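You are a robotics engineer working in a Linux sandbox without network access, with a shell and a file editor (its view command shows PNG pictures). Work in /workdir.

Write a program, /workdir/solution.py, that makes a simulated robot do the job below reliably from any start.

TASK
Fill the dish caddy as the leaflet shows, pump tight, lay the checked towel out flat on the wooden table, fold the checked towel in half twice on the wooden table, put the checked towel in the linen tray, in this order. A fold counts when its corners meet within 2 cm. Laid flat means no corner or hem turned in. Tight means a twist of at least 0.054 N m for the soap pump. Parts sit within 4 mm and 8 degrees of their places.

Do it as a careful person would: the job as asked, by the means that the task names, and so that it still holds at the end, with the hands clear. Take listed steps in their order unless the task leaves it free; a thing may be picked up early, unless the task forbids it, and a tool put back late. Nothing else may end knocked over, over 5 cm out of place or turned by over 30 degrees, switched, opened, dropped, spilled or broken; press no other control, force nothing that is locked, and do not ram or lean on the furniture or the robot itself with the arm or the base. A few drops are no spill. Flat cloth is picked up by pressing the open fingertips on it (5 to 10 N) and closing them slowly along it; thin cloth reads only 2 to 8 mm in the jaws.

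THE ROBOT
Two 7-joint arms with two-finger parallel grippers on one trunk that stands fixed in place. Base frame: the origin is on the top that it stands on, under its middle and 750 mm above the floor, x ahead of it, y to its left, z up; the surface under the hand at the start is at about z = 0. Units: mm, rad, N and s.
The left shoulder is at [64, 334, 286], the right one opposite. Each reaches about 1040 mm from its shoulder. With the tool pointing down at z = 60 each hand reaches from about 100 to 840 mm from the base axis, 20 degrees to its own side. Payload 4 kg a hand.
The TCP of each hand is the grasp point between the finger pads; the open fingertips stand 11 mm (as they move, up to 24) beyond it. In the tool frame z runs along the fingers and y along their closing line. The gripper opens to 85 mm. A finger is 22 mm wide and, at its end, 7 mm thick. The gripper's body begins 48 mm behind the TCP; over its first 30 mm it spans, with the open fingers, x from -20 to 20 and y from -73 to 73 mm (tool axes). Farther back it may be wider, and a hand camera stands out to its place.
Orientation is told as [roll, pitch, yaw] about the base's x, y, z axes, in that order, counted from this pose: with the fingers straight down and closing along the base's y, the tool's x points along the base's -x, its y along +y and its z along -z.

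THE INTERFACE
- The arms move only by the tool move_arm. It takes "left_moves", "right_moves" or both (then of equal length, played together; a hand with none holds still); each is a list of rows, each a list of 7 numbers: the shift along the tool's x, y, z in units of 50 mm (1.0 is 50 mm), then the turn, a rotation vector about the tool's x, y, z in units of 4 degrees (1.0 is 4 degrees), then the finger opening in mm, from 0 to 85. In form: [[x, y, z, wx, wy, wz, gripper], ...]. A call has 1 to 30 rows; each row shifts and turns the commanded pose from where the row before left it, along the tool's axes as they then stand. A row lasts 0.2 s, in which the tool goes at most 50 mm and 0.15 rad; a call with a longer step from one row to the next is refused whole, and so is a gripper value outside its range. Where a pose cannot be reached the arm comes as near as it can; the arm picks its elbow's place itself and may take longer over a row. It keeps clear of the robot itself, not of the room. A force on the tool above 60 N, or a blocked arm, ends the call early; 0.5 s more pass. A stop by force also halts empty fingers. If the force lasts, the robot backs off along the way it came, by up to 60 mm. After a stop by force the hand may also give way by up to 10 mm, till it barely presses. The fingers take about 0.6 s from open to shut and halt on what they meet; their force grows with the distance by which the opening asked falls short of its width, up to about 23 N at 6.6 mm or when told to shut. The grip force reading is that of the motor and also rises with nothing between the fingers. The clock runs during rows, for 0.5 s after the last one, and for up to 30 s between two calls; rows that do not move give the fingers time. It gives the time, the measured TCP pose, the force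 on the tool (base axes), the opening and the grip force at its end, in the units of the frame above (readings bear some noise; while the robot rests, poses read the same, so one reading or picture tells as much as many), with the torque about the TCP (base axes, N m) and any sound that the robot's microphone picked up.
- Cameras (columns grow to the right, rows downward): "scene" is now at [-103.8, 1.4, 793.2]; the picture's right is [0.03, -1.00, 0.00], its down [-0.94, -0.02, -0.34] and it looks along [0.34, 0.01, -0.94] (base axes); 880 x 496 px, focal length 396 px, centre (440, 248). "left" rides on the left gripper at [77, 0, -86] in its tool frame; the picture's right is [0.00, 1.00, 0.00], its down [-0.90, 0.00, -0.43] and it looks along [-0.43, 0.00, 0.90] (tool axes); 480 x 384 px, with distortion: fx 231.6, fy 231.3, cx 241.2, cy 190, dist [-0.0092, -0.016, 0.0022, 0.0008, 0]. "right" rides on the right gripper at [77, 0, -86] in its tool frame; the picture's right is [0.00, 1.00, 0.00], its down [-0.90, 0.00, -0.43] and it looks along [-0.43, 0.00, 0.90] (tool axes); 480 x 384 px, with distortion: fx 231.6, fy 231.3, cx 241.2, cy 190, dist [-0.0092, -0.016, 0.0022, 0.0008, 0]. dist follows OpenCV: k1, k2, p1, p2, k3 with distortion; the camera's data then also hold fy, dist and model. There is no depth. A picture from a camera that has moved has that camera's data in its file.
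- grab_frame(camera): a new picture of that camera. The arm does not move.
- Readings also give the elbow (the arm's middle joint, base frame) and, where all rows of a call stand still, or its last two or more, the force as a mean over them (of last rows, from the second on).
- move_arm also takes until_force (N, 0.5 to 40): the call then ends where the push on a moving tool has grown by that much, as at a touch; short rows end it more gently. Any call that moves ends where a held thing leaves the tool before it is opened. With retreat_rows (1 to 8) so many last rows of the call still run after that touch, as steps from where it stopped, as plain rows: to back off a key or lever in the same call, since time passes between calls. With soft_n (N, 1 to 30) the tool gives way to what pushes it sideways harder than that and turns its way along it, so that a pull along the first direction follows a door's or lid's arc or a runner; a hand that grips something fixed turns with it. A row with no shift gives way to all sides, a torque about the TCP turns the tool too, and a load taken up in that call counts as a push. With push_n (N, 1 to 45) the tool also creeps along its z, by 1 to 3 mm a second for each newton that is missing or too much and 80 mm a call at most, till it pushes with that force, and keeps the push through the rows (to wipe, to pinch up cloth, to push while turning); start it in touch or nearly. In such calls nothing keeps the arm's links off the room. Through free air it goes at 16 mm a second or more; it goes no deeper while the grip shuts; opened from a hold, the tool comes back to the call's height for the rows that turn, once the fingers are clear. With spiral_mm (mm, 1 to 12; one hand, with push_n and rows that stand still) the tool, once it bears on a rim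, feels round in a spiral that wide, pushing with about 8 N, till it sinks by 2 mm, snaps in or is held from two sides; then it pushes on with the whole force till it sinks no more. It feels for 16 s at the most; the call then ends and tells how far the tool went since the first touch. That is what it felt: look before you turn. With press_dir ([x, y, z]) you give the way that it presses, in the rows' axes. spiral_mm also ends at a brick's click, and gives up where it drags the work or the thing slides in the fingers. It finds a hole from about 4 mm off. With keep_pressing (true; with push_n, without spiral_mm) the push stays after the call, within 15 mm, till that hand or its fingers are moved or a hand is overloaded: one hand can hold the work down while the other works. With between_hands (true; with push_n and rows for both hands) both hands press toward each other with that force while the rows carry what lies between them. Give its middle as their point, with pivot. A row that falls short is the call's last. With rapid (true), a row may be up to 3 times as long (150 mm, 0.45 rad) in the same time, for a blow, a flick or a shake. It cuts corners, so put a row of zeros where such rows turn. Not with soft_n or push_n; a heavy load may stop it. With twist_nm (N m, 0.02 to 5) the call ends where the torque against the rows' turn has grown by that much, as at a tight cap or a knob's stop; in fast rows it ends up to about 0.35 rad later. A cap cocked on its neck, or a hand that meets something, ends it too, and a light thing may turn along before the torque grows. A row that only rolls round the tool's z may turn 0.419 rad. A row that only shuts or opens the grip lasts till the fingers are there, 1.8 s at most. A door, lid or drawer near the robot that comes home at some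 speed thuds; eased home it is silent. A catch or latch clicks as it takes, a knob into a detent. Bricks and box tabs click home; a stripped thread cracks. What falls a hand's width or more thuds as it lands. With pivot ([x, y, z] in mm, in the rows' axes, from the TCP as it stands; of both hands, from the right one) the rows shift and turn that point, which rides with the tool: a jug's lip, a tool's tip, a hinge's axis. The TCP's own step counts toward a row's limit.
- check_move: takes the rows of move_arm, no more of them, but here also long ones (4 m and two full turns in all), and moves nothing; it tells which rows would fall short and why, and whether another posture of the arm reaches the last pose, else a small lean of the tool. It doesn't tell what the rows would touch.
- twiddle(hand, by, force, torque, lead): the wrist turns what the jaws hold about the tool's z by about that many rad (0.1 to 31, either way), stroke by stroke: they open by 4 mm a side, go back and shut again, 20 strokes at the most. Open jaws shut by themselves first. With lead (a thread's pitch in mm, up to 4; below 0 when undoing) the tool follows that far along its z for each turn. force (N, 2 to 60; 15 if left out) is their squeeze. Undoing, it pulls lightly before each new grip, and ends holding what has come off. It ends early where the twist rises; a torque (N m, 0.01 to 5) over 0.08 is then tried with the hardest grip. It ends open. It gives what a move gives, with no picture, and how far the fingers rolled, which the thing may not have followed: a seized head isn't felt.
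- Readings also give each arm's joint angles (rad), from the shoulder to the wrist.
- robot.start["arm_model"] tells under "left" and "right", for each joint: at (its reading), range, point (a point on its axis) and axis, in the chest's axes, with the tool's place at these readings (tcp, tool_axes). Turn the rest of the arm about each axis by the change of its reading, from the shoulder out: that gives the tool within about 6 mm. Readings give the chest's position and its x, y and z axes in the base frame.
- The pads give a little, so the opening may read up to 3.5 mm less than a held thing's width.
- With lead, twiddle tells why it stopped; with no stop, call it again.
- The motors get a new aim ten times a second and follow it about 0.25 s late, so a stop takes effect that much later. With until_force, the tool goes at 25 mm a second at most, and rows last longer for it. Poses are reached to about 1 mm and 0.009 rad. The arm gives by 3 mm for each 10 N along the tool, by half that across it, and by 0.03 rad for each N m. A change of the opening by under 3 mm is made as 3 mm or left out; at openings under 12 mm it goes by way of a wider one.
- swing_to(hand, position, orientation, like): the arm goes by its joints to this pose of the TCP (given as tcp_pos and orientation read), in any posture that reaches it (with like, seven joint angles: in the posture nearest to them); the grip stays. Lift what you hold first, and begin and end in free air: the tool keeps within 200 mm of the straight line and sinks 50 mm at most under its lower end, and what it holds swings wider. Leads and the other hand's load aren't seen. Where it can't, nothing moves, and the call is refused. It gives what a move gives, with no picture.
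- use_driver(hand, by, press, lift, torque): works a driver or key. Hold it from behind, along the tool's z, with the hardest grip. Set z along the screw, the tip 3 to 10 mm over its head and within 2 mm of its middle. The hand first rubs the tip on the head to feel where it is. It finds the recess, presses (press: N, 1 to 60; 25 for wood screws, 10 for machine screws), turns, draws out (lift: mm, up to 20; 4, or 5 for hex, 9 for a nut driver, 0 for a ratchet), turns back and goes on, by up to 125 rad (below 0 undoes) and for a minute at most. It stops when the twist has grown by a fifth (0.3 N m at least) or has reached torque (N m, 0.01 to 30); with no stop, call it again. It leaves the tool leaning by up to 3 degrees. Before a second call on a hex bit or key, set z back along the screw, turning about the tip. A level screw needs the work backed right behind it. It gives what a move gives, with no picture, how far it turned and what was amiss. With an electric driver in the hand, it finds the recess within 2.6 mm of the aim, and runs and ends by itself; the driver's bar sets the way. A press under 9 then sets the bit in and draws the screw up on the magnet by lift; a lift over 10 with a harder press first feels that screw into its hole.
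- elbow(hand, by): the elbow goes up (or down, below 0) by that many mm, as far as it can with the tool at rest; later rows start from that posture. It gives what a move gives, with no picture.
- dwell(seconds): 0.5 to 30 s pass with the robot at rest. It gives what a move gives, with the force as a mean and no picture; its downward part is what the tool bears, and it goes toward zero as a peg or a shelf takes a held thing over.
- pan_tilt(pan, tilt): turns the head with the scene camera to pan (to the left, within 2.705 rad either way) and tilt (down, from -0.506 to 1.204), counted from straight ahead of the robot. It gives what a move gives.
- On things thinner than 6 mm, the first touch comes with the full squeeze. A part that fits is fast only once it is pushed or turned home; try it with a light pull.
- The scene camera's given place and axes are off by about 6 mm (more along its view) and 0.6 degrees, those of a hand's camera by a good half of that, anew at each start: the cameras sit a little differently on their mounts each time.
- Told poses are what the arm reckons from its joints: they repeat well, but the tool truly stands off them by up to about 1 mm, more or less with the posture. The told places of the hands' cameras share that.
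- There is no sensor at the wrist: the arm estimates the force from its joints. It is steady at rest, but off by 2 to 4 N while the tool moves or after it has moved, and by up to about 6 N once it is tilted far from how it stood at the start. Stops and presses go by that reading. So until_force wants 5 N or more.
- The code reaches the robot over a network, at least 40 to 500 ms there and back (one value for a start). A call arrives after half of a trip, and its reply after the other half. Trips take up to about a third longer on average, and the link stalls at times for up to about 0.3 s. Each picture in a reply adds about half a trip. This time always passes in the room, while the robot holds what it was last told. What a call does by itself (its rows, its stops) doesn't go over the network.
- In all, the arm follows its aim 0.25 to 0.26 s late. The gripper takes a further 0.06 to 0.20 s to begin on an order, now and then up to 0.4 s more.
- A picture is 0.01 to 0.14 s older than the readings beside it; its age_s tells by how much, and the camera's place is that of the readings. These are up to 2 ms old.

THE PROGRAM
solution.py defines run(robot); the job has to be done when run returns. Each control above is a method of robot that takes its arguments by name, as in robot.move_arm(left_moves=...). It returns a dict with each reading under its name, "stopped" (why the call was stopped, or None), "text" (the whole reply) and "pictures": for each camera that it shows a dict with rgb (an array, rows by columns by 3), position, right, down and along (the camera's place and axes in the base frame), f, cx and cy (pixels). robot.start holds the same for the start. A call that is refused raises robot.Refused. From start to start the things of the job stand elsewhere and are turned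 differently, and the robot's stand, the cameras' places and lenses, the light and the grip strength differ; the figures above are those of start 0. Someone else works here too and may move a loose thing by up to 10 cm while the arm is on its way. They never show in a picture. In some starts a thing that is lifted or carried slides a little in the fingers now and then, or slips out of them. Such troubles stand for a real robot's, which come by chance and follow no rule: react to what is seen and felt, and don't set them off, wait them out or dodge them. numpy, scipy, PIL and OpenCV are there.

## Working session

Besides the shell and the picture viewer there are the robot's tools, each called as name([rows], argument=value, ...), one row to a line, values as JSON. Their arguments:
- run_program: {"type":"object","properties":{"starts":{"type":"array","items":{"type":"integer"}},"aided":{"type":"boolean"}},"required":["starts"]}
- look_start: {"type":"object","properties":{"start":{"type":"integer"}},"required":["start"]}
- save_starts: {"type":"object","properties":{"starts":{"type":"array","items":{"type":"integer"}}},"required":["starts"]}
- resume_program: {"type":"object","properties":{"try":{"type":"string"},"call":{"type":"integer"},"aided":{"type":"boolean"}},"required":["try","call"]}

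Start 0 reads:
t: 0.0
left_tcp_pos: [375.7, -17.6, 267.7]
left_orientation: [0.0, 0.0, 0.0]
left_wrist_force: [0.0, 0.0, 0.0]
left_wrist_torque: [0.0, 0.0, 0.0]
left_width: 85.2
left_grip_force: 0.3
left_joint angles: [0.749, 0.421, -0.122, 1.456, 0.052, 1.269, 2.265]
left_elbow: [189.0, 217.7, 670.2]
right_tcp_pos: [411.5, -484.4, 313.2]
right_orientation: [0.0, 0.0, 0.0]
right_wrist_force: [0.0, 0.0, 0.0]
right_wrist_torque: [0.0, 0.0, 0.0]
right_width: 85.2
right_grip_force: 0.0
right_joint angles: [0.211, 0.22, 0.787, 1.648, -0.159, 1.34, -2.541]
right_elbow: [154.9, -317.2, 696.0]
chest position: [0.0, -0.0, 285.9]
chest axes: [[1.0, -0.0002, 0.0], [0.0002, 1.0, 0.0], [0.0, 0.0, 1.0]]
head pan, tilt: [0.026, 1.222]
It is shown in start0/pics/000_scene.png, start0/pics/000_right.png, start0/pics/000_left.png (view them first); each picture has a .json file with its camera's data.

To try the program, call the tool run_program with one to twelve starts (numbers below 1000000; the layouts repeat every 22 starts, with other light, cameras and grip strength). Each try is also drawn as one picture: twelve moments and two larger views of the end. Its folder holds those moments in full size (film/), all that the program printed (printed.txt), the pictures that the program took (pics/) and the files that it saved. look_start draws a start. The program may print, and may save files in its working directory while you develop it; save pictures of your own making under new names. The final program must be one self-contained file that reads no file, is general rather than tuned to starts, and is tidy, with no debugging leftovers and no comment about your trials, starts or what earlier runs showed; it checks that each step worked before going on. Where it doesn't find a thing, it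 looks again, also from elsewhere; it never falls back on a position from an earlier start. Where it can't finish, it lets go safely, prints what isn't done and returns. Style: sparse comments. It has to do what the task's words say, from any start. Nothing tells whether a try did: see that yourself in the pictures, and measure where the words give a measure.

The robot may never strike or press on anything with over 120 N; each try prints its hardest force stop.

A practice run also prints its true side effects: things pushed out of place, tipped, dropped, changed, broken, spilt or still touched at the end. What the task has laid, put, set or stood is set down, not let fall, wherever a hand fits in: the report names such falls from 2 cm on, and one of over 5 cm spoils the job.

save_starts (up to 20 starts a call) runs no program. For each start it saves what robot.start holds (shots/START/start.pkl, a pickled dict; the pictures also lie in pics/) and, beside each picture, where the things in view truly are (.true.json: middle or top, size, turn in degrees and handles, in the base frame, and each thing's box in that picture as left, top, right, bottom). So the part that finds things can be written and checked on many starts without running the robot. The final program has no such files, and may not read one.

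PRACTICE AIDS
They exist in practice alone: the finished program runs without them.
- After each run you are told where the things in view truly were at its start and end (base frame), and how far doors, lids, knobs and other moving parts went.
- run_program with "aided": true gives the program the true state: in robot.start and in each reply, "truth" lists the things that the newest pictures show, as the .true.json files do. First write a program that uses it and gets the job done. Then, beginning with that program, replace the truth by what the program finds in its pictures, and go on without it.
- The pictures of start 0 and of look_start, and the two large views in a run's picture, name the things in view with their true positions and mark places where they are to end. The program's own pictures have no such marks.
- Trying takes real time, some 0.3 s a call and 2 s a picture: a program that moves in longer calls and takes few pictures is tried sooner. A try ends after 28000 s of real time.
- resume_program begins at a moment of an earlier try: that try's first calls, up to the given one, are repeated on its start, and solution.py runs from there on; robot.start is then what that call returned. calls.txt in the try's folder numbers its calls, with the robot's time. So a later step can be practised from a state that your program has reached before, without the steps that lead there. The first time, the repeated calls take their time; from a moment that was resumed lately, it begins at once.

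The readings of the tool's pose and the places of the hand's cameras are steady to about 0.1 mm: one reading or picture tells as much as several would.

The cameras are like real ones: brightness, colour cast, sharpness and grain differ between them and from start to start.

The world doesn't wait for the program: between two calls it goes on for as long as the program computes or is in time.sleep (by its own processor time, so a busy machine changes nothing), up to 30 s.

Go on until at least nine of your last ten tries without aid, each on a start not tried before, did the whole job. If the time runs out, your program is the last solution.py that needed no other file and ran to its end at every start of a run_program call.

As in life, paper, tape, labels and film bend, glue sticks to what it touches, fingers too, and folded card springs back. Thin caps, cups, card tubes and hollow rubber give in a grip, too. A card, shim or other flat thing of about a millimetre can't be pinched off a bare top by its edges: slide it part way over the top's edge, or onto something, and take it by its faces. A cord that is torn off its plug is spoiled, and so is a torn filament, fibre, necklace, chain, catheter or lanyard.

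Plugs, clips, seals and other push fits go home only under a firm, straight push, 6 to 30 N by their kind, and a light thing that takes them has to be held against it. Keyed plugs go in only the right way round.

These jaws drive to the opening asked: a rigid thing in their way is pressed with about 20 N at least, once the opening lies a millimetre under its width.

```bash
cd /workdir; ls -laR . | head -50; cat start0/pics/*.json; nproc; free -g; python3 -c "import cv2, scipy, numpy, sys; print(cv2.__version__, scipy.__version__, numpy.__version__, sys.version)"; pip list 2>/dev/null
```

```text
.:
total 16
drwxr-xr-x  4 agent agent 4096 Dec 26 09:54 .
drwxr-xr-x 22 root  root  4096 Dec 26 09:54 ..
drwxr-xr-x  2 agent agent 4096 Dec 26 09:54 pics
drwxr-xr-x  3 agent agent 4096 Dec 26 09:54 start0

./pics:
total 8
drwxr-xr-x 2 agent agent 4096 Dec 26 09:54 .
drwxr-xr-x 4 agent agent 4096 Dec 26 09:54 ..

./start0:
total 12
drwxr-xr-x 3 agent agent 4096 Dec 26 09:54 .
drwxr-xr-x 4 agent agent 4096 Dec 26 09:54 ..
drwxr-xr-x 2 agent agent 4096 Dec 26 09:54 pics

./start0/pics:
total 1128
drwxr-xr-x 2 agent agent   4096 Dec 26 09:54 .
drwxr-xr-x 3 agent agent   4096 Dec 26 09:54 ..
-rw-r--r-- 1 agent agent    270 Jan  1  1970 000_left.json
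-rw-r--r-- 1 agent agent 244699 Jan  1  1970 000_left.png
-rw-r--r-- 1 agent agent    272 Jan  1  1970 000_right.json
-rw-r--r-- 1 agent agent 293094 Jan  1  1970 000_right.png
-rw-r--r-- 1 agent agent    194 Jan  1  1970 000_scene.json
-rw-r--r-- 1 agent agent 590605 Jan  1  1970 000_scene.png
{"position": [298.2, -16.5, 354.0], "right": [0.0008, 1.0, -0.0018], "down": [0.9026, 0.0001, 0.4303], "along": [0.4303, -0.002, -0.9026], "f": 231.6, "cx": 241.2, "cy": 190.0, "fy": 231.3, "dist": [-0.0092, -0.016, 0.0022, 0.0008, 0], "model": "radial", "age_s": 0.031}{"position": [335.6, -483.8, 399.4], "right": [0.0005, 1.0, -0.0028], "down": [0.9022, 0.0007, 0.4312], "along": [0.4312, -0.0027, -0.9022], "f": 231.6, "cx": 241.2, "cy": 190.0, "fy": 231.3, "dist": [-0.0092, -0.016, 0.0022, 0.0008, 0], "model": "radial", "age_s": 0.045}{"position": [-103.8, 1.4, 793.2], "right": [0.0251, -0.9997, 0.0], "down": [-0.9397, -0.0236, -0.3413], "along": [0.3412, 0.0086, -0.9399], "f": 396.4, "cx": 440.0, "cy": 248.0, "age_s": 0.052}2
               total        used        free      shared  buff/cache   available
Mem:               3           0           3           0           0           3
Swap:              0           0           0
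4.12.0 1.16.1 2.3.5 3.13.15 (main, Aug  5 2026, 12:25:43) [GCC 15.3.0]
```

View /workdir/start0/pics/000_scene.png

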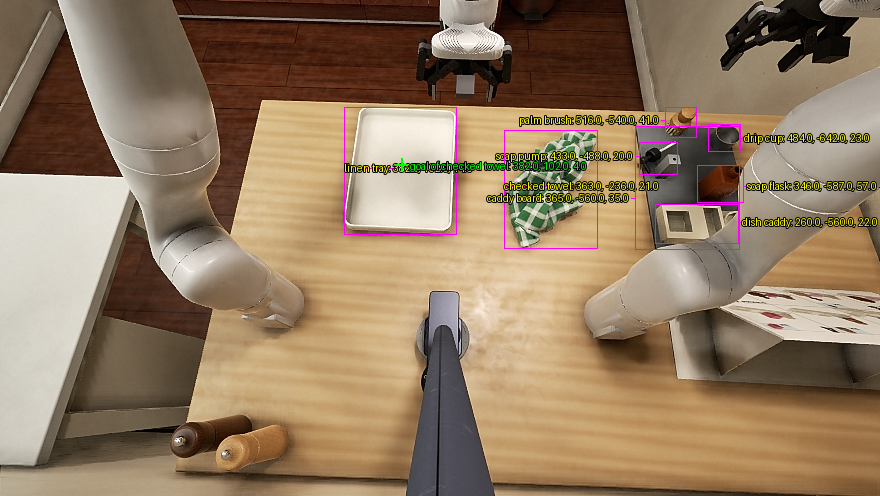

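View /workdir/start0/pics/000_left.png

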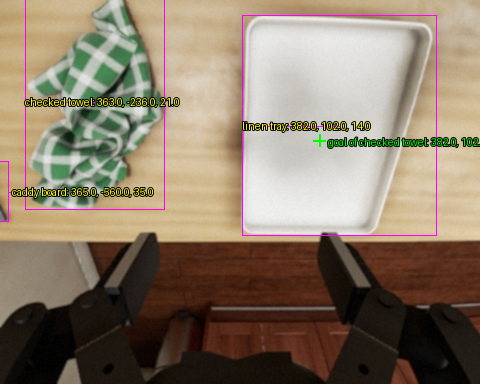

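View /workdir/start0/pics/000_right.png

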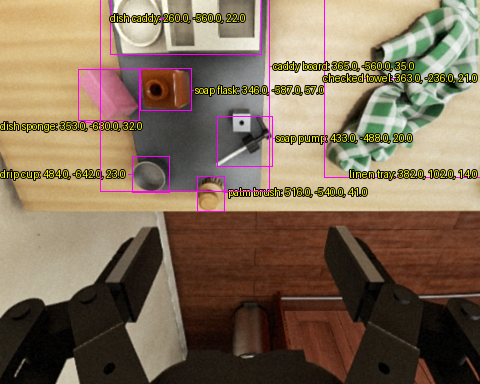

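save_starts(starts=[0,1,2,3,4,5,6,7,8,9,10,11,12,13,14,15,16,17,18,19])

```text
shots/0: start.pkl, pics/000_scene.true.json, pics/000_right.true.json, pics/000_left.true.json
shots/1: start.pkl, pics/000_scene.true.json, pics/000_right.true.json, pics/000_left.true.json
shots/2: start.pkl, pics/000_scene.true.json, pics/000_right.true.json, pics/000_left.true.json
shots/3: start.pkl, pics/000_scene.true.json, pics/000_right.true.json, pics/000_left.true.json
shots/4: start.pkl, pics/000_scene.true.json, pics/000_right.true.json, pics/000_left.true.json
shots/5: start.pkl, pics/000_scene.true.json, pics/000_right.true.json, pics/000_left.true.json
shots/6: start.pkl, pics/000_scene.true.json, pics/000_right.true.json, pics/000_left.true.json
shots/7: start.pkl, pics/000_scene.true.json, pics/000_right.true.json, pics/000_left.true.json
shots/8: start.pkl, pics/000_scene.true.json, pics/000_right.true.json, pics/000_left.true.json
shots/9: start.pkl, pics/000_scene.true.json, pics/000_right.true.json, pics/000_left.true.json
shots/10: start.pkl, pics/000_scene.true.json, pics/000_right.true.json, pics/000_left.true.json
shots/11: start.pkl, pics/000_scene.true.json, pics/000_right.true.json, pics/000_left.true.json
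shots/12: start.pkl, pics/000_scene.true.json, pics/000_right.true.json, pics/000_left.true.json
shots/13: start.pkl, pics/000_scene.true.json, pics/000_right.true.json, pics/000_left.true.json
shots/14: start.pkl, pics/000_scene.true.json, pics/000_right.true.json, pics/000_left.true.json
shots/15: start.pkl, pics/000_scene.true.json, pics/000_right.true.json, pics/000_left.true.json
shots/16: start.pkl, pics/000_scene.true.json, pics/000_right.true.json, pics/000_left.true.json
shots/17: start.pkl, pics/000_scene.true.json, pics/000_right.true.json, pics/000_left.true.json
shots/18: start.pkl, pics/000_scene.true.json, pics/000_right.true.json, pics/000_left.true.json
shots/19: start.pkl, pics/000_scene.true.json, pics/000_right.true.json, pics/000_left.true.json
```

look_start(start=1)

```text
t: 0.0
left_tcp_pos: [460.1, -5.5, 360.2]
left_orientation: [0.0, -0.002, 0.0]
left_wrist_force: [0.0, 0.0, 0.0]
left_wrist_torque: [0.0, 0.0, 0.0]
left_width: 85.2
left_grip_force: 0.1
left_joint angles: [0.574, 0.531, -0.243, 0.99, 0.122, 1.632, 2.365]
left_elbow: [241.0, 220.0, 649.0]
right_tcp_pos: [172.1, -660.7, 332.0]
right_orientation: [0.002, 0.0, -0.002]
right_wrist_force: [0.0, 0.0, 0.0]
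right_wrist_torque: [0.0, 0.0, 0.0]
right_width: 85.2
right_grip_force: 0.1
right_joint angles: [-0.962, 0.094, 0.321, 1.682, -0.031, 1.372, -1.855]
right_elbow: [79.0, -368.1, 705.2]
chest position: [0.1, 0.1, 285.8]
chest axes: [[1.0, -0.0002, 0.0], [0.0002, 1.0, 0.0], [0.0, 0.0, 1.0]]
head pan, tilt: [0.044, 1.201]
pictures: runs/002_start1/pics/000_scene.png, runs/002_start1/pics/000_right.png, runs/002_start1/pics/000_left.png
```

```bash
cd /workdir; cat shots/0/pics/000_scene.true.json; echo; cat shots/0/pics/000_right.true.json; echo; python3 -c "
import pickle
s=pickle.load(open('shots/0/start.pkl','rb'))
for k,v in s.items():
    if k=='pictures':
        for c,p in v.items(): print(c,{a:(b.shape if hasattr(b,'shape') and b.ndim==3 else b) for a,b in p.items()})
    else: print(k,':',v)
"
```

```text
{"time_s": 0.0, "things": [{"name": "drip cup", "centre": [484.0, -642.0, 23.0], "size": [55.0, 55.0, 30.0], "yaw": -109.0, "tilt": 0, "foot_top_z": [8.0, 38.0], "box": [708, 124, 740, 151]}, {"name": "palm brush", "centre": [516.0, -540.0, 41.0], "size": [44.0, 44.0, 66.0], "yaw": -167.0, "tilt": 0, "foot_top_z": [8.0, 74.0], "box": [665, 107, 696, 137]}, {"name": "dish sponge", "centre": [353.0, -680.0, 32.0], "size": [28.0, 64.0, 52.0], "yaw": -57.0, "tilt": 14, "foot_top_z": [0.0, 65.0]}, {"name": "soap flask", "centre": [346.0, -587.0, 57.0], "size": [46.0, 46.0, 97.0], "yaw": 87.0, "tilt": 0, "foot_top_z": [8.0, 105.0], "box": [697, 165, 743, 202]}, {"name": "soap pump", "centre": [433.0, -488.0, 20.0], "size": [30.0, 47.0, 104.0], "yaw": -148.0, "tilt": 90, "foot_top_z": [0.0, 41.0], "box": [639, 142, 677, 174]}, {"name": "checked towel", "centre": [363.0, -236.0, 21.0], "corners": [[493.0, -275.0, 1.0], [313.0, -131.0, 1.0], [199.0, -162.0, 8.0], [454.0,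 -338.0, 5.0]], "top_z": 67.0, "own_corners": [[432.0, -297.0, 1.0], [440.0, -201.0, 21.0], [220.0, -204.0, 1.0], [291.0, -288.0, 1.0]], "lies_open": 0.2, "box": [504, 130, 597, 248]}, {"name": "wooden table", "top": [165.0, -230.0, 0.0], "size": [1380.0, 800.0], "yaw": -90.0}, {"name": "towel tray", "top": [382.0, 102.0, 4.0], "size": [222.0, 302.0], "yaw": 89.0}, {"name": "linen tray", "centre": [382.0, 102.0, 14.0], "size": [230.0, 310.0, 28.0], "yaw": 89.0, "tilt": 0, "foot_top_z": [0.0, 28.0], "box": [344, 107, 456, 234]}, {"name": "caddy board", "centre": [365.0, -560.0, 35.0], "size": [220.0, 320.0, 70.0], "yaw": 90.0, "tilt": 0, "foot_top_z": [0.0, 70.0], "box": [635, 126, 739, 249]}, {"name": "dish caddy", "centre": [260.0, -560.0, 22.0], "size": [198.0, 78.0, 28.0], "yaw": 90.0, "tilt": 0, "foot_top_z": [8.0, 36.0], "box": [655, 204, 738, 243]}]}
{"time_s": 0.0, "things": [{"name": "drip cup", "centre": [484.0, -642.0, 23.0], "size": [55.0, 55.0, 30.0], "yaw": -109.0, "tilt": 0, "foot_top_z": [8.0, 38.0], "box": [132, 156, 169, 192]}, {"name": "palm brush", "centre": [516.0, -540.0, 41.0], "size": [44.0, 44.0, 66.0], "yaw": -167.0, "tilt": 0, "foot_top_z": [8.0, 74.0], "box": [197, 176, 224, 211]}, {"name": "dish sponge", "centre": [353.0, -680.0, 32.0], "size": [28.0, 64.0, 52.0], "yaw": -57.0, "tilt": 14, "foot_top_z": [0.0, 65.0], "box": [78, 69, 139, 120]}, {"name": "soap flask", "centre": [346.0, -587.0, 57.0], "size": [46.0, 46.0, 97.0], "yaw": 87.0, "tilt": 0, "foot_top_z": [8.0, 105.0], "box": [140, 68, 191, 110]}, {"name": "soap pump", "centre": [433.0, -488.0, 20.0], "size": [30.0, 47.0, 104.0], "yaw": -148.0, "tilt": 90, "foot_top_z": [0.0, 41.0], "box": [217, 116, 272, 166]}, {"name": "checked towel", "centre": [363.0, -236.0, 21.0], "corners": [[493.0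, -275.0, 1.0], [313.0, -131.0, 1.0], [199.0, -162.0, 8.0], [454.0, -338.0, 5.0]], "top_z": 67.0, "own_corners": [[432.0, -297.0, 1.0], [440.0, -201.0, 21.0], [220.0, -204.0, 1.0], [291.0, -288.0, 1.0]], "lies_open": 0.2, "box": [324, -21, 491, 177]}, {"name": "wooden table", "top": [165.0, -230.0, 0.0], "size": [1380.0, 800.0], "yaw": -90.0}, {"name": "towel tray", "top": [382.0, 102.0, 4.0], "size": [222.0, 302.0], "yaw": 89.0}, {"name": "linen tray", "centre": [382.0, 102.0, 14.0], "size": [230.0, 310.0, 28.0], "yaw": 89.0, "tilt": 0, "foot_top_z": [0.0, 28.0], "box": [484, 147, 504, 200]}, {"name": "caddy board", "centre": [365.0, -560.0, 35.0], "size": [220.0, 320.0, 70.0], "yaw": 90.0, "tilt": 0, "foot_top_z": [0.0, 70.0], "box": [100, -23, 269, 191]}, {"name": "dish caddy", "centre": [260.0, -560.0, 22.0], "size": [198.0, 78.0, 28.0], "yaw": 90.0, "tilt": 0, "foot_top_z": [8.0, 36.0], "box": [110, -21, 261, 54]}]}
stopped : None
text : t: 0.0
left_tcp_pos: [375.7, -17.6, 267.7]
left_orientation: [0.0, 0.0, 0.0]
left_wrist_force: [0.0, 0.0, 0.0]
left_wrist_torque: [0.0, 0.0, 0.0]
left_width: 85.2
left_grip_force: 0.3
left_joint angles: [0.749, 0.421, -0.122, 1.456, 0.052, 1.269, 2.265]
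left_elbow: [189.0, 217.7, 670.2]
right_tcp_pos: [411.5, -484.4, 313.2]
right_orientation: [0.0, 0.0, 0.0]
right_wrist_force: [0.0, 0.0, 0.0]
right_wrist_torque: [0.0, 0.0, 0.0]
right_width: 85.2
right_grip_force: 0.0
right_joint angles: [0.211, 0.22, 0.787, 1.648, -0.159, 1.34, -2.541]
right_elbow: [154.9, -317.2, 696.0]
chest position: [0.0, -0.0, 285.9]
chest axes: [[1.0, -0.0002, 0.0], [0.0002, 1.0, 0.0], [0.0, 0.0, 1.0]]
head pan, tilt: [0.026, 1.222]
t : 0.0
left_tcp_pos : [375.7, -17.6, 267.7]
left_orientation : [0.0, 0.0, 0.0]
left_wrist_force : [0.0, 0.0, 0.0]
left_wrist_torque : [0.0, 0.0, 0.0]
left_width : 85.2
left_grip_force : 0.3
left_joint angles : [0.749, 0.421, -0.122, 1.456, 0.052, 1.269, 2.265]
left_elbow : [189.0, 217.7, 670.2]
right_tcp_pos : [411.5, -484.4, 313.2]
right_orientation : [0.0, 0.0, 0.0]
right_wrist_force : [0.0, 0.0, 0.0]
right_wrist_torque : [0.0, 0.0, 0.0]
right_width : 85.2
right_grip_force : 0.0
right_joint angles : [0.211, 0.22, 0.787, 1.648, -0.159, 1.34, -2.541]
right_elbow : [154.9, -317.2, 696.0]
chest position : [0.0, -0.0, 285.9]
chest axes : [[1.0, -0.0002, 0.0], [0.0002, 1.0, 0.0], [0.0, 0.0, 1.0]]
head pan, tilt : [0.026, 1.222]
scene {'position': array([-103.8,    1.4,  793.2]), 'right': array([ 0.0251, -0.9997,  0.    ]), 'down': array([-0.9397, -0.0236, -0.3413]), 'along': array([ 0.3412,  0.0086, -0.9399]), 'f': 396.4, 'cx': 440.0, 'cy': 248.0, 'age_s': 0.052, 'rgb': (496, 880, 3)}
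right {'position': array([ 335.6, -483.8,  399.4]), 'right': array([ 5.0e-04,  1.0e+00, -2.8e-03]), 'down': array([9.022e-01, 7.000e-04, 4.312e-01]), 'along': array([ 0.4312, -0.0027, -0.9022]), 'f': 231.6, 'cx': 241.2, 'cy': 190.0, 'fy': 231.3, 'dist': array([-0.0092, -0.016 ,  0.0022,  0.0008,  0.    ]), 'model': 'radial', 'age_s': 0.045, 'rgb': (384, 480, 3)}
left {'position': array([298.2, -16.5, 354. ]), 'right': array([ 8.0e-04,  1.0e+00, -1.8e-03]), 'down': array([9.026e-01, 1.000e-04, 4.303e-01]), 'along': array([ 0.4303, -0.002 , -0.9026]), 'f': 231.6, 'cx': 241.2, 'cy': 190.0, 'fy': 231.3, 'dist': array([-0.0092, -0.016 ,  0.0022,  0.0008,  0.    ]), 'model': 'radial', 'age_s': 0.031, 'rgb': (384, 480, 3)}
arm_model : {'left': {'at': [0.74927, 0.4201, -0.12235, 1.45543, 0.05201, 1.26938, 2.26561], 'range': [[-3.05433, 3.05433], [-2.19911, 2.19911], [-3.05433, 3.05433], [0.03491, 2.53073], [-3.05433, 3.05433], [-2.04204, 2.04204], [-3.05433, 3.05433]], 'point': [[60.0, 330.0, -128.3], [63.7, 333.9, 0.0], [130.8, 280.2, 192.1], [188.8, 217.6, 384.5], [311.3, 60.5, 322.9], [375.9, -17.4, 291.4], [375.7, -17.5, 124.0]], 'axis': [[0.0, 0.0, -1.0], [0.6811, 0.7322, 0.0], [0.2987, -0.2778, 0.913], [0.7576, 0.6509, -0.0498], [0.6109, -0.7338, -0.2971], [0.7685, 0.6399, -0.0002], [-0.0003, 0.0001, -1.0]], 'slides': [False, False, False, False, False, False, False], 'tcp': [375.7, -17.5, -18.1], 'tool_axes': [[-1.0, 0.0004, 0.0003], [0.0004, 1.0, 0.0001], [-0.0003, 0.0001, -1.0]]}, 'right': {'at': [0.21171, 0.21939, 0.78749, 1.64759, -0.15848, 1.34006, -2.5412], 'range': [[-3.05433, 3.05433], [-2.19911, 2.19911], [-3.05433, 3.05433], [0.03491, 2.53073], [-3.05433, 3.05433], [-2.04204, 2.04204], [-3.05433, 3.05433]], 'point': [[60.0, -330.0, -128.3], [61.1, -335.3, 0.0],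 [107.2, -331.9, 205.4], [155.4, -316.9, 409.7], [326.2, -426.2, 361.2], [411.4, -484.4, 337.1], [411.5, -484.3, 169.6]], 'axis': [[0.0, 0.0, 1.0], [-0.2101, 0.9777, 0.0], [-0.2128, -0.0457, -0.976], [0.528, 0.8352, -0.1542], [-0.8034, 0.55, 0.228], [0.5648, 0.8252, -0.0005], [-0.0003, 0.0008, 1.0]], 'slides': [False, False, False, False, False, False, False], 'tcp': [411.6, -484.5, 27.6], 'tool_axes': [[-1.0, -0.0003, -0.0003], [-0.0003, 1.0, -0.0008], [0.0003, -0.0008, -1.0]]}}
```

save_starts(starts=[20,21,22,23,24,25,26,27,28,29,30,31,32,33,34,35,36,37,38,39])

```text
shots/20: start.pkl, pics/000_scene.true.json, pics/000_right.true.json, pics/000_left.true.json
shots/21: start.pkl, pics/000_scene.true.json, pics/000_right.true.json, pics/000_left.true.json
shots/22: start.pkl, pics/000_scene.true.json, pics/000_right.true.json, pics/000_left.true.json
shots/23: start.pkl, pics/000_scene.true.json, pics/000_right.true.json, pics/000_left.true.json
shots/24: start.pkl, pics/000_scene.true.json, pics/000_right.true.json, pics/000_left.true.json
shots/25: start.pkl, pics/000_scene.true.json, pics/000_right.true.json, pics/000_left.true.json
shots/26: start.pkl, pics/000_scene.true.json, pics/000_right.true.json, pics/000_left.true.json
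shots/27: start.pkl, pics/000_scene.true.json, pics/000_right.true.json, pics/000_left.true.json
shots/28: start.pkl, pics/000_scene.true.json, pics/000_right.true.json, pics/000_left.true.json
shots/29: start.pkl, pics/000_scene.true.json, pics/000_right.true.json, pics/000_left.true.json
shots/30: start.pkl, pics/000_scene.true.json, pics/000_right.true.json, pics/000_left.true.json
shots/31: start.pkl, pics/000_scene.true.json, pics/000_right.true.json, pics/000_left.true.json
shots/32: start.pkl, pics/000_scene.true.json, pics/000_right.true.json, pics/000_left.true.json
shots/33: start.pkl, pics/000_scene.true.json, pics/000_right.true.json, pics/000_left.true.json
shots/34: start.pkl, pics/000_scene.true.json, pics/000_right.true.json, pics/000_left.true.json
shots/35: start.pkl, pics/000_scene.true.json, pics/000_right.true.json, pics/000_left.true.json
shots/36: start.pkl, pics/000_scene.true.json, pics/000_right.true.json, pics/000_left.true.json
shots/37: start.pkl, pics/000_scene.true.json, pics/000_right.true.json, pics/000_left.true.json
shots/38: start.pkl, pics/000_scene.true.json, pics/000_right.true.json, pics/000_left.true.json
shots/39: start.pkl, pics/000_scene.true.json, pics/000_right.true.json, pics/000_left.true.json
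```

View /workdir/runs/002_start1/pics/000_scene.png

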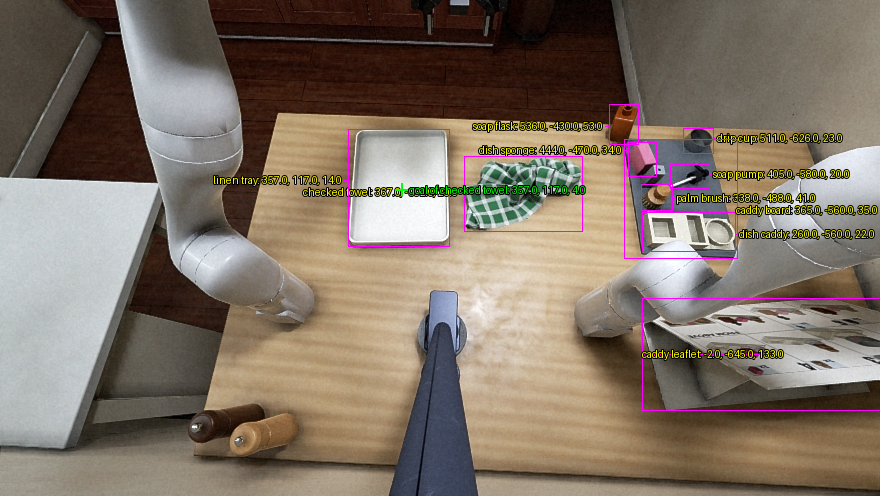

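```bash
cd /workdir; mkdir -p dev out; cat > dev/sheet.py <<'E'
import pickle,cv2,numpy as np,json
for g in range(4):
    ims=[]
    for s in range(g*6,g*6+6):
        st=pickle.load(open(f'shots/{s}/start.pkl','rb'))
        im=st['pictures']['scene']['rgb'][:,:,::-1].copy()
        cv2.putText(im,str(s),(10,30),0,1,(0,255,255),2)
        ims.append(im)
    cv2.imwrite(f'out/sheet{g}.png',np.vstack([np.hstack(ims[i:i+2]) for i in (0,2,4)]))
for s in range(40):
    th={}
    for c in ('scene','left','right'):
        for t in json.load(open(f'shots/{s}/pics/000_{c}.true.json'))['things']: th[t['name']]=t
    print('==',s)
    if s<24:
      for n in sorted(th):
        t=th[n]
        print('  ',n,{k:v for k,v in t.items() if k not in('name','box','corners')})
E
python3 dev/sheet.py > out/truth.txt; grep -E "==|table|linen|board|dish caddy|leaflet" out/truth.txt | head -150
```

```text
== 0
   caddy board {'centre': [365.0, -560.0, 35.0], 'size': [220.0, 320.0, 70.0], 'yaw': 90.0, 'tilt': 0, 'foot_top_z': [0.0, 70.0]}
   dish caddy {'centre': [260.0, -560.0, 22.0], 'size': [198.0, 78.0, 28.0], 'yaw': 90.0, 'tilt': 0, 'foot_top_z': [8.0, 36.0]}
   linen tray {'centre': [382.0, 102.0, 14.0], 'size': [230.0, 310.0, 28.0], 'yaw': 89.0, 'tilt': 0, 'foot_top_z': [0.0, 28.0]}
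   wooden table {'top': [165.0, -230.0, 0.0], 'size': [1380.0, 800.0], 'yaw': -90.0}
== 1
   caddy board {'centre': [365.0, -560.0, 35.0], 'size': [220.0, 320.0, 70.0], 'yaw': 90.0, 'tilt': 0, 'foot_top_z': [0.0, 70.0]}
   caddy leaflet {'centre': [-2.0, -645.0, 133.0], 'size': [420.0, 193.0, 265.0], 'yaw': 97.0, 'tilt': 0, 'foot_top_z': [0.0, 265.0]}
   dish caddy {'centre': [260.0, -560.0, 22.0], 'size': [198.0, 78.0, 28.0], 'yaw': 90.0, 'tilt': 0, 'foot_top_z': [8.0, 36.0]}
   linen tray {'centre': [357.0, 117.0, 14.0], 'size': [230.0, 310.0, 28.0], 'yaw': 93.0, 'tilt': 0, 'foot_top_z': [0.0, 28.0]}
   wooden table {'top': [165.0, -230.0, 0.0], 'size': [1380.0, 800.0], 'yaw': -90.0}
== 2
   caddy board {'centre': [365.0, -560.0, 35.0], 'size': [220.0, 320.0, 70.0], 'yaw': 90.0, 'tilt': 0, 'foot_top_z': [0.0, 70.0]}
   dish caddy {'centre': [260.0, -560.0, 22.0], 'size': [198.0, 78.0, 28.0], 'yaw': 90.0, 'tilt': 0, 'foot_top_z': [8.0, 36.0]}
   linen tray {'centre': [385.0, 113.0, 14.0], 'size': [230.0, 310.0, 28.0], 'yaw': 93.0, 'tilt': 0, 'foot_top_z': [0.0, 28.0]}
   wooden table {'top': [165.0, -230.0, 0.0], 'size': [1380.0, 800.0], 'yaw': -90.0}
== 3
   caddy board {'centre': [365.0, -560.0, 35.0], 'size': [220.0, 320.0, 70.0], 'yaw': 90.0, 'tilt': 0, 'foot_top_z': [0.0, 70.0]}
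   caddy leaflet {'centre': [38.0, -662.0, 133.0], 'size': [420.0, 193.0, 265.0], 'yaw': 101.0, 'tilt': 0, 'foot_top_z': [0.0, 265.0]}
   dish caddy {'centre': [260.0, -560.0, 22.0], 'size': [198.0, 78.0, 28.0], 'yaw': 90.0, 'tilt': 0, 'foot_top_z': [8.0, 36.0]}
   linen tray {'centre': [306.0, 130.0, 14.0], 'size': [230.0, 310.0, 28.0], 'yaw': 64.0, 'tilt': 0, 'foot_top_z': [0.0, 28.0]}
   wooden table {'top': [165.0, -230.0, 0.0], 'size': [1380.0, 800.0], 'yaw': -90.0}
== 4
   caddy board {'centre': [365.0, -560.0, 35.0], 'size': [220.0, 320.0, 70.0], 'yaw': 90.0, 'tilt': 0, 'foot_top_z': [0.0, 70.0]}
   caddy leaflet {'centre': [26.0, -676.0, 133.0], 'size': [420.0, 193.0, 265.0], 'yaw': 97.0, 'tilt': 0, 'foot_top_z': [0.0, 265.0]}
   dish caddy {'centre': [260.0, -560.0, 22.0], 'size': [198.0, 78.0, 28.0], 'yaw': 90.0, 'tilt': 0, 'foot_top_z': [8.0, 36.0]}
   linen tray {'centre': [298.0, 77.0, 14.0], 'size': [230.0, 310.0, 28.0], 'yaw': 98.0, 'tilt': 0, 'foot_top_z': [0.0, 28.0]}
   wooden table {'top': [165.0, -230.0, 0.0], 'size': [1380.0, 800.0], 'yaw': -90.0}
== 5
   caddy board {'centre': [365.0, -560.0, 35.0], 'size': [220.0, 320.0, 70.0], 'yaw': 90.0, 'tilt': 0, 'foot_top_z': [0.0, 70.0]}
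   dish caddy {'centre': [260.0, -560.0, 22.0], 'size': [198.0, 78.0, 28.0], 'yaw': 90.0, 'tilt': 0, 'foot_top_z': [8.0, 36.0]}
   linen tray {'centre': [348.0, 69.0, 14.0], 'size': [230.0, 310.0, 28.0], 'yaw': 97.0, 'tilt': 0, 'foot_top_z': [0.0, 28.0]}
   wooden table {'top': [165.0, -230.0, 0.0], 'size': [1380.0, 800.0], 'yaw': -90.0}
== 6
   caddy board {'centre': [365.0, -560.0, 35.0], 'size': [220.0, 320.0, 70.0], 'yaw': 90.0, 'tilt': 0, 'foot_top_z': [0.0, 70.0]}
   dish caddy {'centre': [260.0, -560.0, 22.0], 'size': [198.0, 78.0, 28.0], 'yaw': 90.0, 'tilt': 0, 'foot_top_z': [8.0, 36.0]}
   linen tray {'centre': [353.0, 126.0, 14.0], 'size': [230.0, 310.0, 28.0], 'yaw': 87.0, 'tilt': 0, 'foot_top_z': [0.0, 28.0]}
   wooden table {'top': [165.0, -230.0, 0.0], 'size': [1380.0, 800.0], 'yaw': -90.0}
== 7
   caddy board {'centre': [365.0, -560.0, 35.0], 'size': [220.0, 320.0, 70.0], 'yaw': 90.0, 'tilt': 0, 'foot_top_z': [0.0, 70.0]}
   dish caddy {'centre': [260.0, -560.0, 22.0], 'size': [198.0, 78.0, 28.0], 'yaw': 90.0, 'tilt': 0, 'foot_top_z': [8.0, 36.0]}
   linen tray {'centre': [317.0, 117.0, 14.0], 'size': [230.0, 310.0, 28.0], 'yaw': 115.0, 'tilt': 0, 'foot_top_z': [0.0, 28.0]}
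   wooden table {'top': [165.0, -230.0, 0.0], 'size': [1380.0, 800.0], 'yaw': -90.0}
== 8
   caddy board {'centre': [365.0, -560.0, 35.0], 'size': [220.0, 320.0, 70.0], 'yaw': 90.0, 'tilt': 0, 'foot_top_z': [0.0, 70.0]}
   dish caddy {'centre': [260.0, -560.0, 22.0], 'size': [198.0, 78.0, 28.0], 'yaw': 90.0, 'tilt': 0, 'foot_top_z': [8.0, 36.0]}
   linen tray {'centre': [337.0, 163.0, 14.0], 'size': [230.0, 310.0, 28.0], 'yaw': 90.0, 'tilt': 0, 'foot_top_z': [0.0, 28.0]}
   wooden table {'top': [165.0, -230.0, 0.0], 'size': [1380.0, 800.0], 'yaw': -90.0}
== 9
   caddy board {'centre': [365.0, -560.0, 35.0], 'size': [220.0, 320.0, 70.0], 'yaw': 90.0, 'tilt': 0, 'foot_top_z': [0.0, 70.0]}
   dish caddy {'centre': [260.0, -560.0, 22.0], 'size': [198.0, 78.0, 28.0], 'yaw': 90.0, 'tilt': 0, 'foot_top_z': [8.0, 36.0]}
   linen tray {'centre': [318.0, 59.0, 14.0], 'size': [230.0, 310.0, 28.0], 'yaw': 84.0, 'tilt': 0, 'foot_top_z': [0.0, 28.0]}
   wooden table {'top': [165.0, -230.0, 0.0], 'size': [1380.0, 800.0], 'yaw': -90.0}
== 10
   caddy board {'centre': [365.0, -560.0, 35.0], 'size': [220.0, 320.0, 70.0], 'yaw': 90.0, 'tilt': 0, 'foot_top_z': [0.0, 70.0]}
   caddy leaflet {'centre': [40.0, -670.0, 133.0], 'size': [420.0, 193.0, 265.0], 'yaw': 102.0, 'tilt': 0, 'foot_top_z': [0.0, 265.0]}
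   dish caddy {'centre': [260.0, -560.0, 22.0], 'size': [198.0, 78.0, 28.0], 'yaw': 90.0, 'tilt': 0, 'foot_top_z': [8.0, 36.0]}
   linen tray {'centre': [342.0, 55.0, 14.0], 'size': [230.0, 310.0, 28.0], 'yaw': 92.0, 'tilt': 0, 'foot_top_z': [0.0, 28.0]}
   wooden table {'top': [165.0, -230.0, 0.0], 'size': [1380.0, 800.0], 'yaw': -90.0}
== 11
   caddy board {'centre': [365.0, -510.0, 35.0], 'size': [220.0, 320.0, 70.0], 'yaw': 90.0, 'tilt': 0, 'foot_top_z': [0.0, 70.0]}
   caddy leaflet {'centre': [51.0, -620.0, 133.0], 'size': [420.0, 193.0, 265.0], 'yaw': 91.0, 'tilt': 0, 'foot_top_z': [0.0, 265.0]}
   dish caddy {'centre': [260.0, -510.0, 22.0], 'size': [198.0, 78.0, 28.0], 'yaw': 90.0, 'tilt': 0, 'foot_top_z': [8.0, 36.0]}
   linen tray {'centre': [301.0, 183.0, 14.0], 'size': [230.0, 310.0, 28.0], 'yaw': 98.0, 'tilt': 0, 'foot_top_z': [0.0, 28.0]}
   wooden table {'top': [165.0, -180.0, 0.0], 'size': [1380.0, 800.0], 'yaw': -90.0}
== 12
   caddy board {'centre': [365.0, -560.0, 35.0], 'size': [220.0, 320.0, 70.0], 'yaw': 90.0, 'tilt': 0, 'foot_top_z': [0.0, 70.0]}
   dish caddy {'centre': [260.0, -560.0, 22.0], 'size': [198.0, 78.0, 28.0], 'yaw': 90.0, 'tilt': 0, 'foot_top_z': [8.0, 36.0]}
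   linen tray {'centre': [353.0, 107.0, 14.0], 'size': [230.0, 310.0, 28.0], 'yaw': 108.0, 'tilt': 0, 'foot_top_z': [0.0, 28.0]}
   wooden table {'top': [165.0, -230.0, 0.0], 'size': [1380.0, 800.0], 'yaw': -90.0}
== 13
   caddy board {'centre': [365.0, -560.0, 35.0], 'size': [220.0, 320.0, 70.0], 'yaw': 90.0, 'tilt': 0, 'foot_top_z': [0.0, 70.0]}
   caddy leaflet {'centre': [63.0, -680.0, 133.0], 'size': [420.0, 193.0, 265.0], 'yaw': 83.0, 'tilt': 0, 'foot_top_z': [0.0, 265.0]}
   dish caddy {'centre': [260.0, -560.0, 22.0], 'size': [198.0, 78.0, 28.0], 'yaw': 90.0, 'tilt': 0, 'foot_top_z': [8.0, 36.0]}
   linen tray {'centre': [335.0, 101.0, 14.0], 'size': [230.0, 310.0, 28.0], 'yaw': 94.0, 'tilt': 0, 'foot_top_z': [0.0, 28.0]}
   wooden table {'top': [165.0, -230.0, 0.0], 'size': [1380.0, 800.0], 'yaw': -90.0}
== 14
   caddy board {'centre': [365.0, -560.0, 35.0], 'size': [220.0, 320.0, 70.0], 'yaw': 90.0, 'tilt': 0, 'foot_top_z': [0.0, 70.0]}
   dish caddy {'centre': [260.0, -560.0, 22.0], 'size': [198.0, 78.0, 28.0], 'yaw': 90.0, 'tilt': 0, 'foot_top_z': [8.0, 36.0]}
   linen tray {'centre': [321.0, 143.0, 14.0], 'size': [230.0, 310.0, 28.0], 'yaw': 74.0, 'tilt': 0, 'foot_top_z': [0.0, 28.0]}
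   wooden table {'top': [165.0, -230.0, 0.0], 'size': [1380.0, 800.0], 'yaw': -90.0}
== 15
   caddy board {'centre': [365.0, -560.0, 35.0], 'size': [220.0, 320.0, 70.0], 'yaw': 90.0, 'tilt': 0, 'foot_top_z': [0.0, 70.0]}
   dish caddy {'centre': [260.0, -560.0, 22.0], 'size': [198.0, 78.0, 28.0], 'yaw': 90.0, 'tilt': 0, 'foot_top_z': [8.0, 36.0]}
   linen tray {'centre': [342.0, 159.0, 14.0], 'size': [230.0, 310.0, 28.0], 'yaw': 89.0, 'tilt': 0, 'foot_top_z': [0.0, 28.0]}
   wooden table {'top': [165.0, -230.0, 0.0], 'size': [1380.0, 800.0], 'yaw': -90.0}
== 16
   caddy board {'centre': [365.0, -510.0, 35.0], 'size': [220.0, 320.0, 70.0], 'yaw': 90.0, 'tilt': 0, 'foot_top_z': [0.0, 70.0]}
   dish caddy {'centre': [260.0, -510.0, 22.0], 'size': [198.0, 78.0, 28.0], 'yaw': 90.0, 'tilt': 0, 'foot_top_z': [8.0, 36.0]}
   linen tray {'centre': [298.0, 118.0, 14.0], 'size': [230.0, 310.0, 28.0], 'yaw': 89.0, 'tilt': 0, 'foot_top_z': [0.0, 28.0]}
   wooden table {'top': [165.0, -180.0, 0.0], 'size': [1380.0, 800.0], 'yaw': -90.0}
== 17
   caddy board {'centre': [365.0, -560.0, 35.0], 'size': [220.0, 320.0, 70.0], 'yaw': 90.0, 'tilt': 0, 'foot_top_z': [0.0, 70.0]}
   caddy leaflet {'centre': [70.0, -679.0, 133.0], 'size': [420.0, 193.0, 265.0], 'yaw': 92.0, 'tilt': 0, 'foot_top_z': [0.0, 265.0]}
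   dish caddy {'centre': [260.0, -560.0, 22.0], 'size': [198.0, 78.0, 28.0], 'yaw': 90.0, 'tilt': 0, 'foot_top_z': [8.0, 36.0]}
   linen tray {'centre': [315.0, 63.0, 14.0], 'size': [230.0, 310.0, 28.0], 'yaw': 91.0, 'tilt': 0, 'foot_top_z': [0.0, 28.0]}
   wooden table {'top': [165.0, -230.0, 0.0], 'size': [1380.0, 800.0], 'yaw': -90.0}
== 18
   caddy board {'centre': [365.0, -560.0, 35.0], 'size': [220.0, 320.0, 70.0], 'yaw': 90.0, 'tilt': 0, 'foot_top_z': [0.0, 70.0]}
   dish caddy {'centre': [260.0, -560.0, 22.0], 'size': [198.0, 78.0, 28.0], 'yaw': 90.0, 'tilt': 0, 'foot_top_z': [8.0, 36.0]}
   linen tray {'centre': [339.0, 113.0, 14.0], 'size': [230.0, 310.0, 28.0], 'yaw': 88.0, 'tilt': 0, 'foot_top_z': [0.0, 28.0]}
   wooden table {'top': [165.0, -230.0, 0.0], 'size': [1380.0, 800.0], 'yaw': -90.0}
== 19
   caddy board {'centre': [365.0, -560.0, 35.0], 'size': [220.0, 320.0, 70.0], 'yaw': 90.0, 'tilt': 0, 'foot_top_z': [0.0, 70.0]}
   caddy leaflet {'centre': [77.0, -668.0, 133.0], 'size': [420.0, 193.0, 265.0], 'yaw': 86.0, 'tilt': 0, 'foot_top_z': [0.0, 265.0]}
   dish caddy {'centre': [260.0, -560.0, 22.0], 'size': [198.0, 78.0, 28.0], 'yaw': 90.0, 'tilt': 0, 'foot_top_z': [8.0, 36.0]}
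   linen tray {'centre': [370.0, 95.0, 14.0], 'size': [230.0, 310.0, 28.0], 'yaw': 81.0, 'tilt': 0, 'foot_top_z': [0.0, 28.0]}
   wooden table {'top': [165.0, -230.0, 0.0], 'size': [1380.0, 800.0], 'yaw': -90.0}
== 20
   caddy board {'centre': [365.0, -560.0, 35.0], 'size': [220.0, 320.0, 70.0], 'yaw': 90.0, 'tilt': 0, 'foot_top_z': [0.0, 70.0]}
   dish caddy {'centre': [260.0, -560.0, 22.0], 'size': [198.0, 78.0, 28.0], 'yaw': 90.0, 'tilt': 0, 'foot_top_z': [8.0, 36.0]}
   linen tray {'centre': [301.0, 169.0, 14.0], 'size': [230.0, 310.0, 28.0], 'yaw': 84.0, 'tilt': 0, 'foot_top_z': [0.0, 28.0]}
   wooden table {'top': [165.0, -230.0, 0.0], 'size': [1380.0, 800.0], 'yaw': -90.0}
== 21
   caddy board {'centre': [365.0, -560.0, 35.0], 'size': [220.0, 320.0, 70.0], 'yaw': 90.0, 'tilt': 0, 'foot_top_z': [0.0, 70.0]}
   dish caddy {'centre': [260.0, -560.0, 22.0], 'size': [198.0, 78.0, 28.0], 'yaw': 90.0, 'tilt': 0, 'foot_top_z': [8.0, 36.0]}
   linen tray {'centre': [308.0, 145.0, 14.0], 'size': [230.0, 310.0, 28.0], 'yaw': 73.0, 'tilt': 0, 'foot_top_z': [0.0, 28.0]}
   wooden table {'top': [165.0, -230.0, 0.0], 'size': [1380.0, 800.0], 'yaw': -90.0}
== 22
   caddy board {'centre': [365.0, -560.0, 35.0], 'size': [220.0, 320.0, 70.0], 'yaw': 90.0, 'tilt': 0, 'foot_top_z': [0.0, 70.0]}
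   dish caddy {'centre': [260.0, -560.0, 22.0], 'size': [198.0, 78.0, 28.0], 'yaw': 90.0, 'tilt': 0, 'foot_top_z': [8.0, 36.0]}
   linen tray {'centre': [382.0, 102.0, 14.0], 'size': [230.0, 310.0, 28.0], 'yaw': 89.0, 'tilt': 0, 'foot_top_z': [0.0, 28.0]}
   wooden table {'top': [165.0, -230.0, 0.0], 'size': [1380.0, 800.0], 'yaw': -90.0}
== 23
   caddy board {'centre': [365.0, -560.0, 35.0], 'size': [220.0, 320.0, 70.0], 'yaw': 90.0, 'tilt': 0, 'foot_top_z': [0.0, 70.0]}
   dish caddy {'centre': [260.0, -560.0, 22.0], 'size': [198.0, 78.0, 28.0], 'yaw': 90.0, 'tilt': 0, 'foot_top_z': [8.0, 36.0]}
   linen tray {'centre': [357.0, 117.0, 14.0], 'size': [230.0, 310.0, 28.0], 'yaw': 93.0, 'tilt': 0, 'foot_top_z': [0.0, 28.0]}
   wooden table {'top': [165.0, -230.0, 0.0], 'size': [1380.0, 800.0], 'yaw': -90.0}
== 24
== 25
== 26
== 27
== 28
== 29
== 30
== 31
== 32
== 33
== 34
== 35
== 36
== 37
== 38
== 39
```

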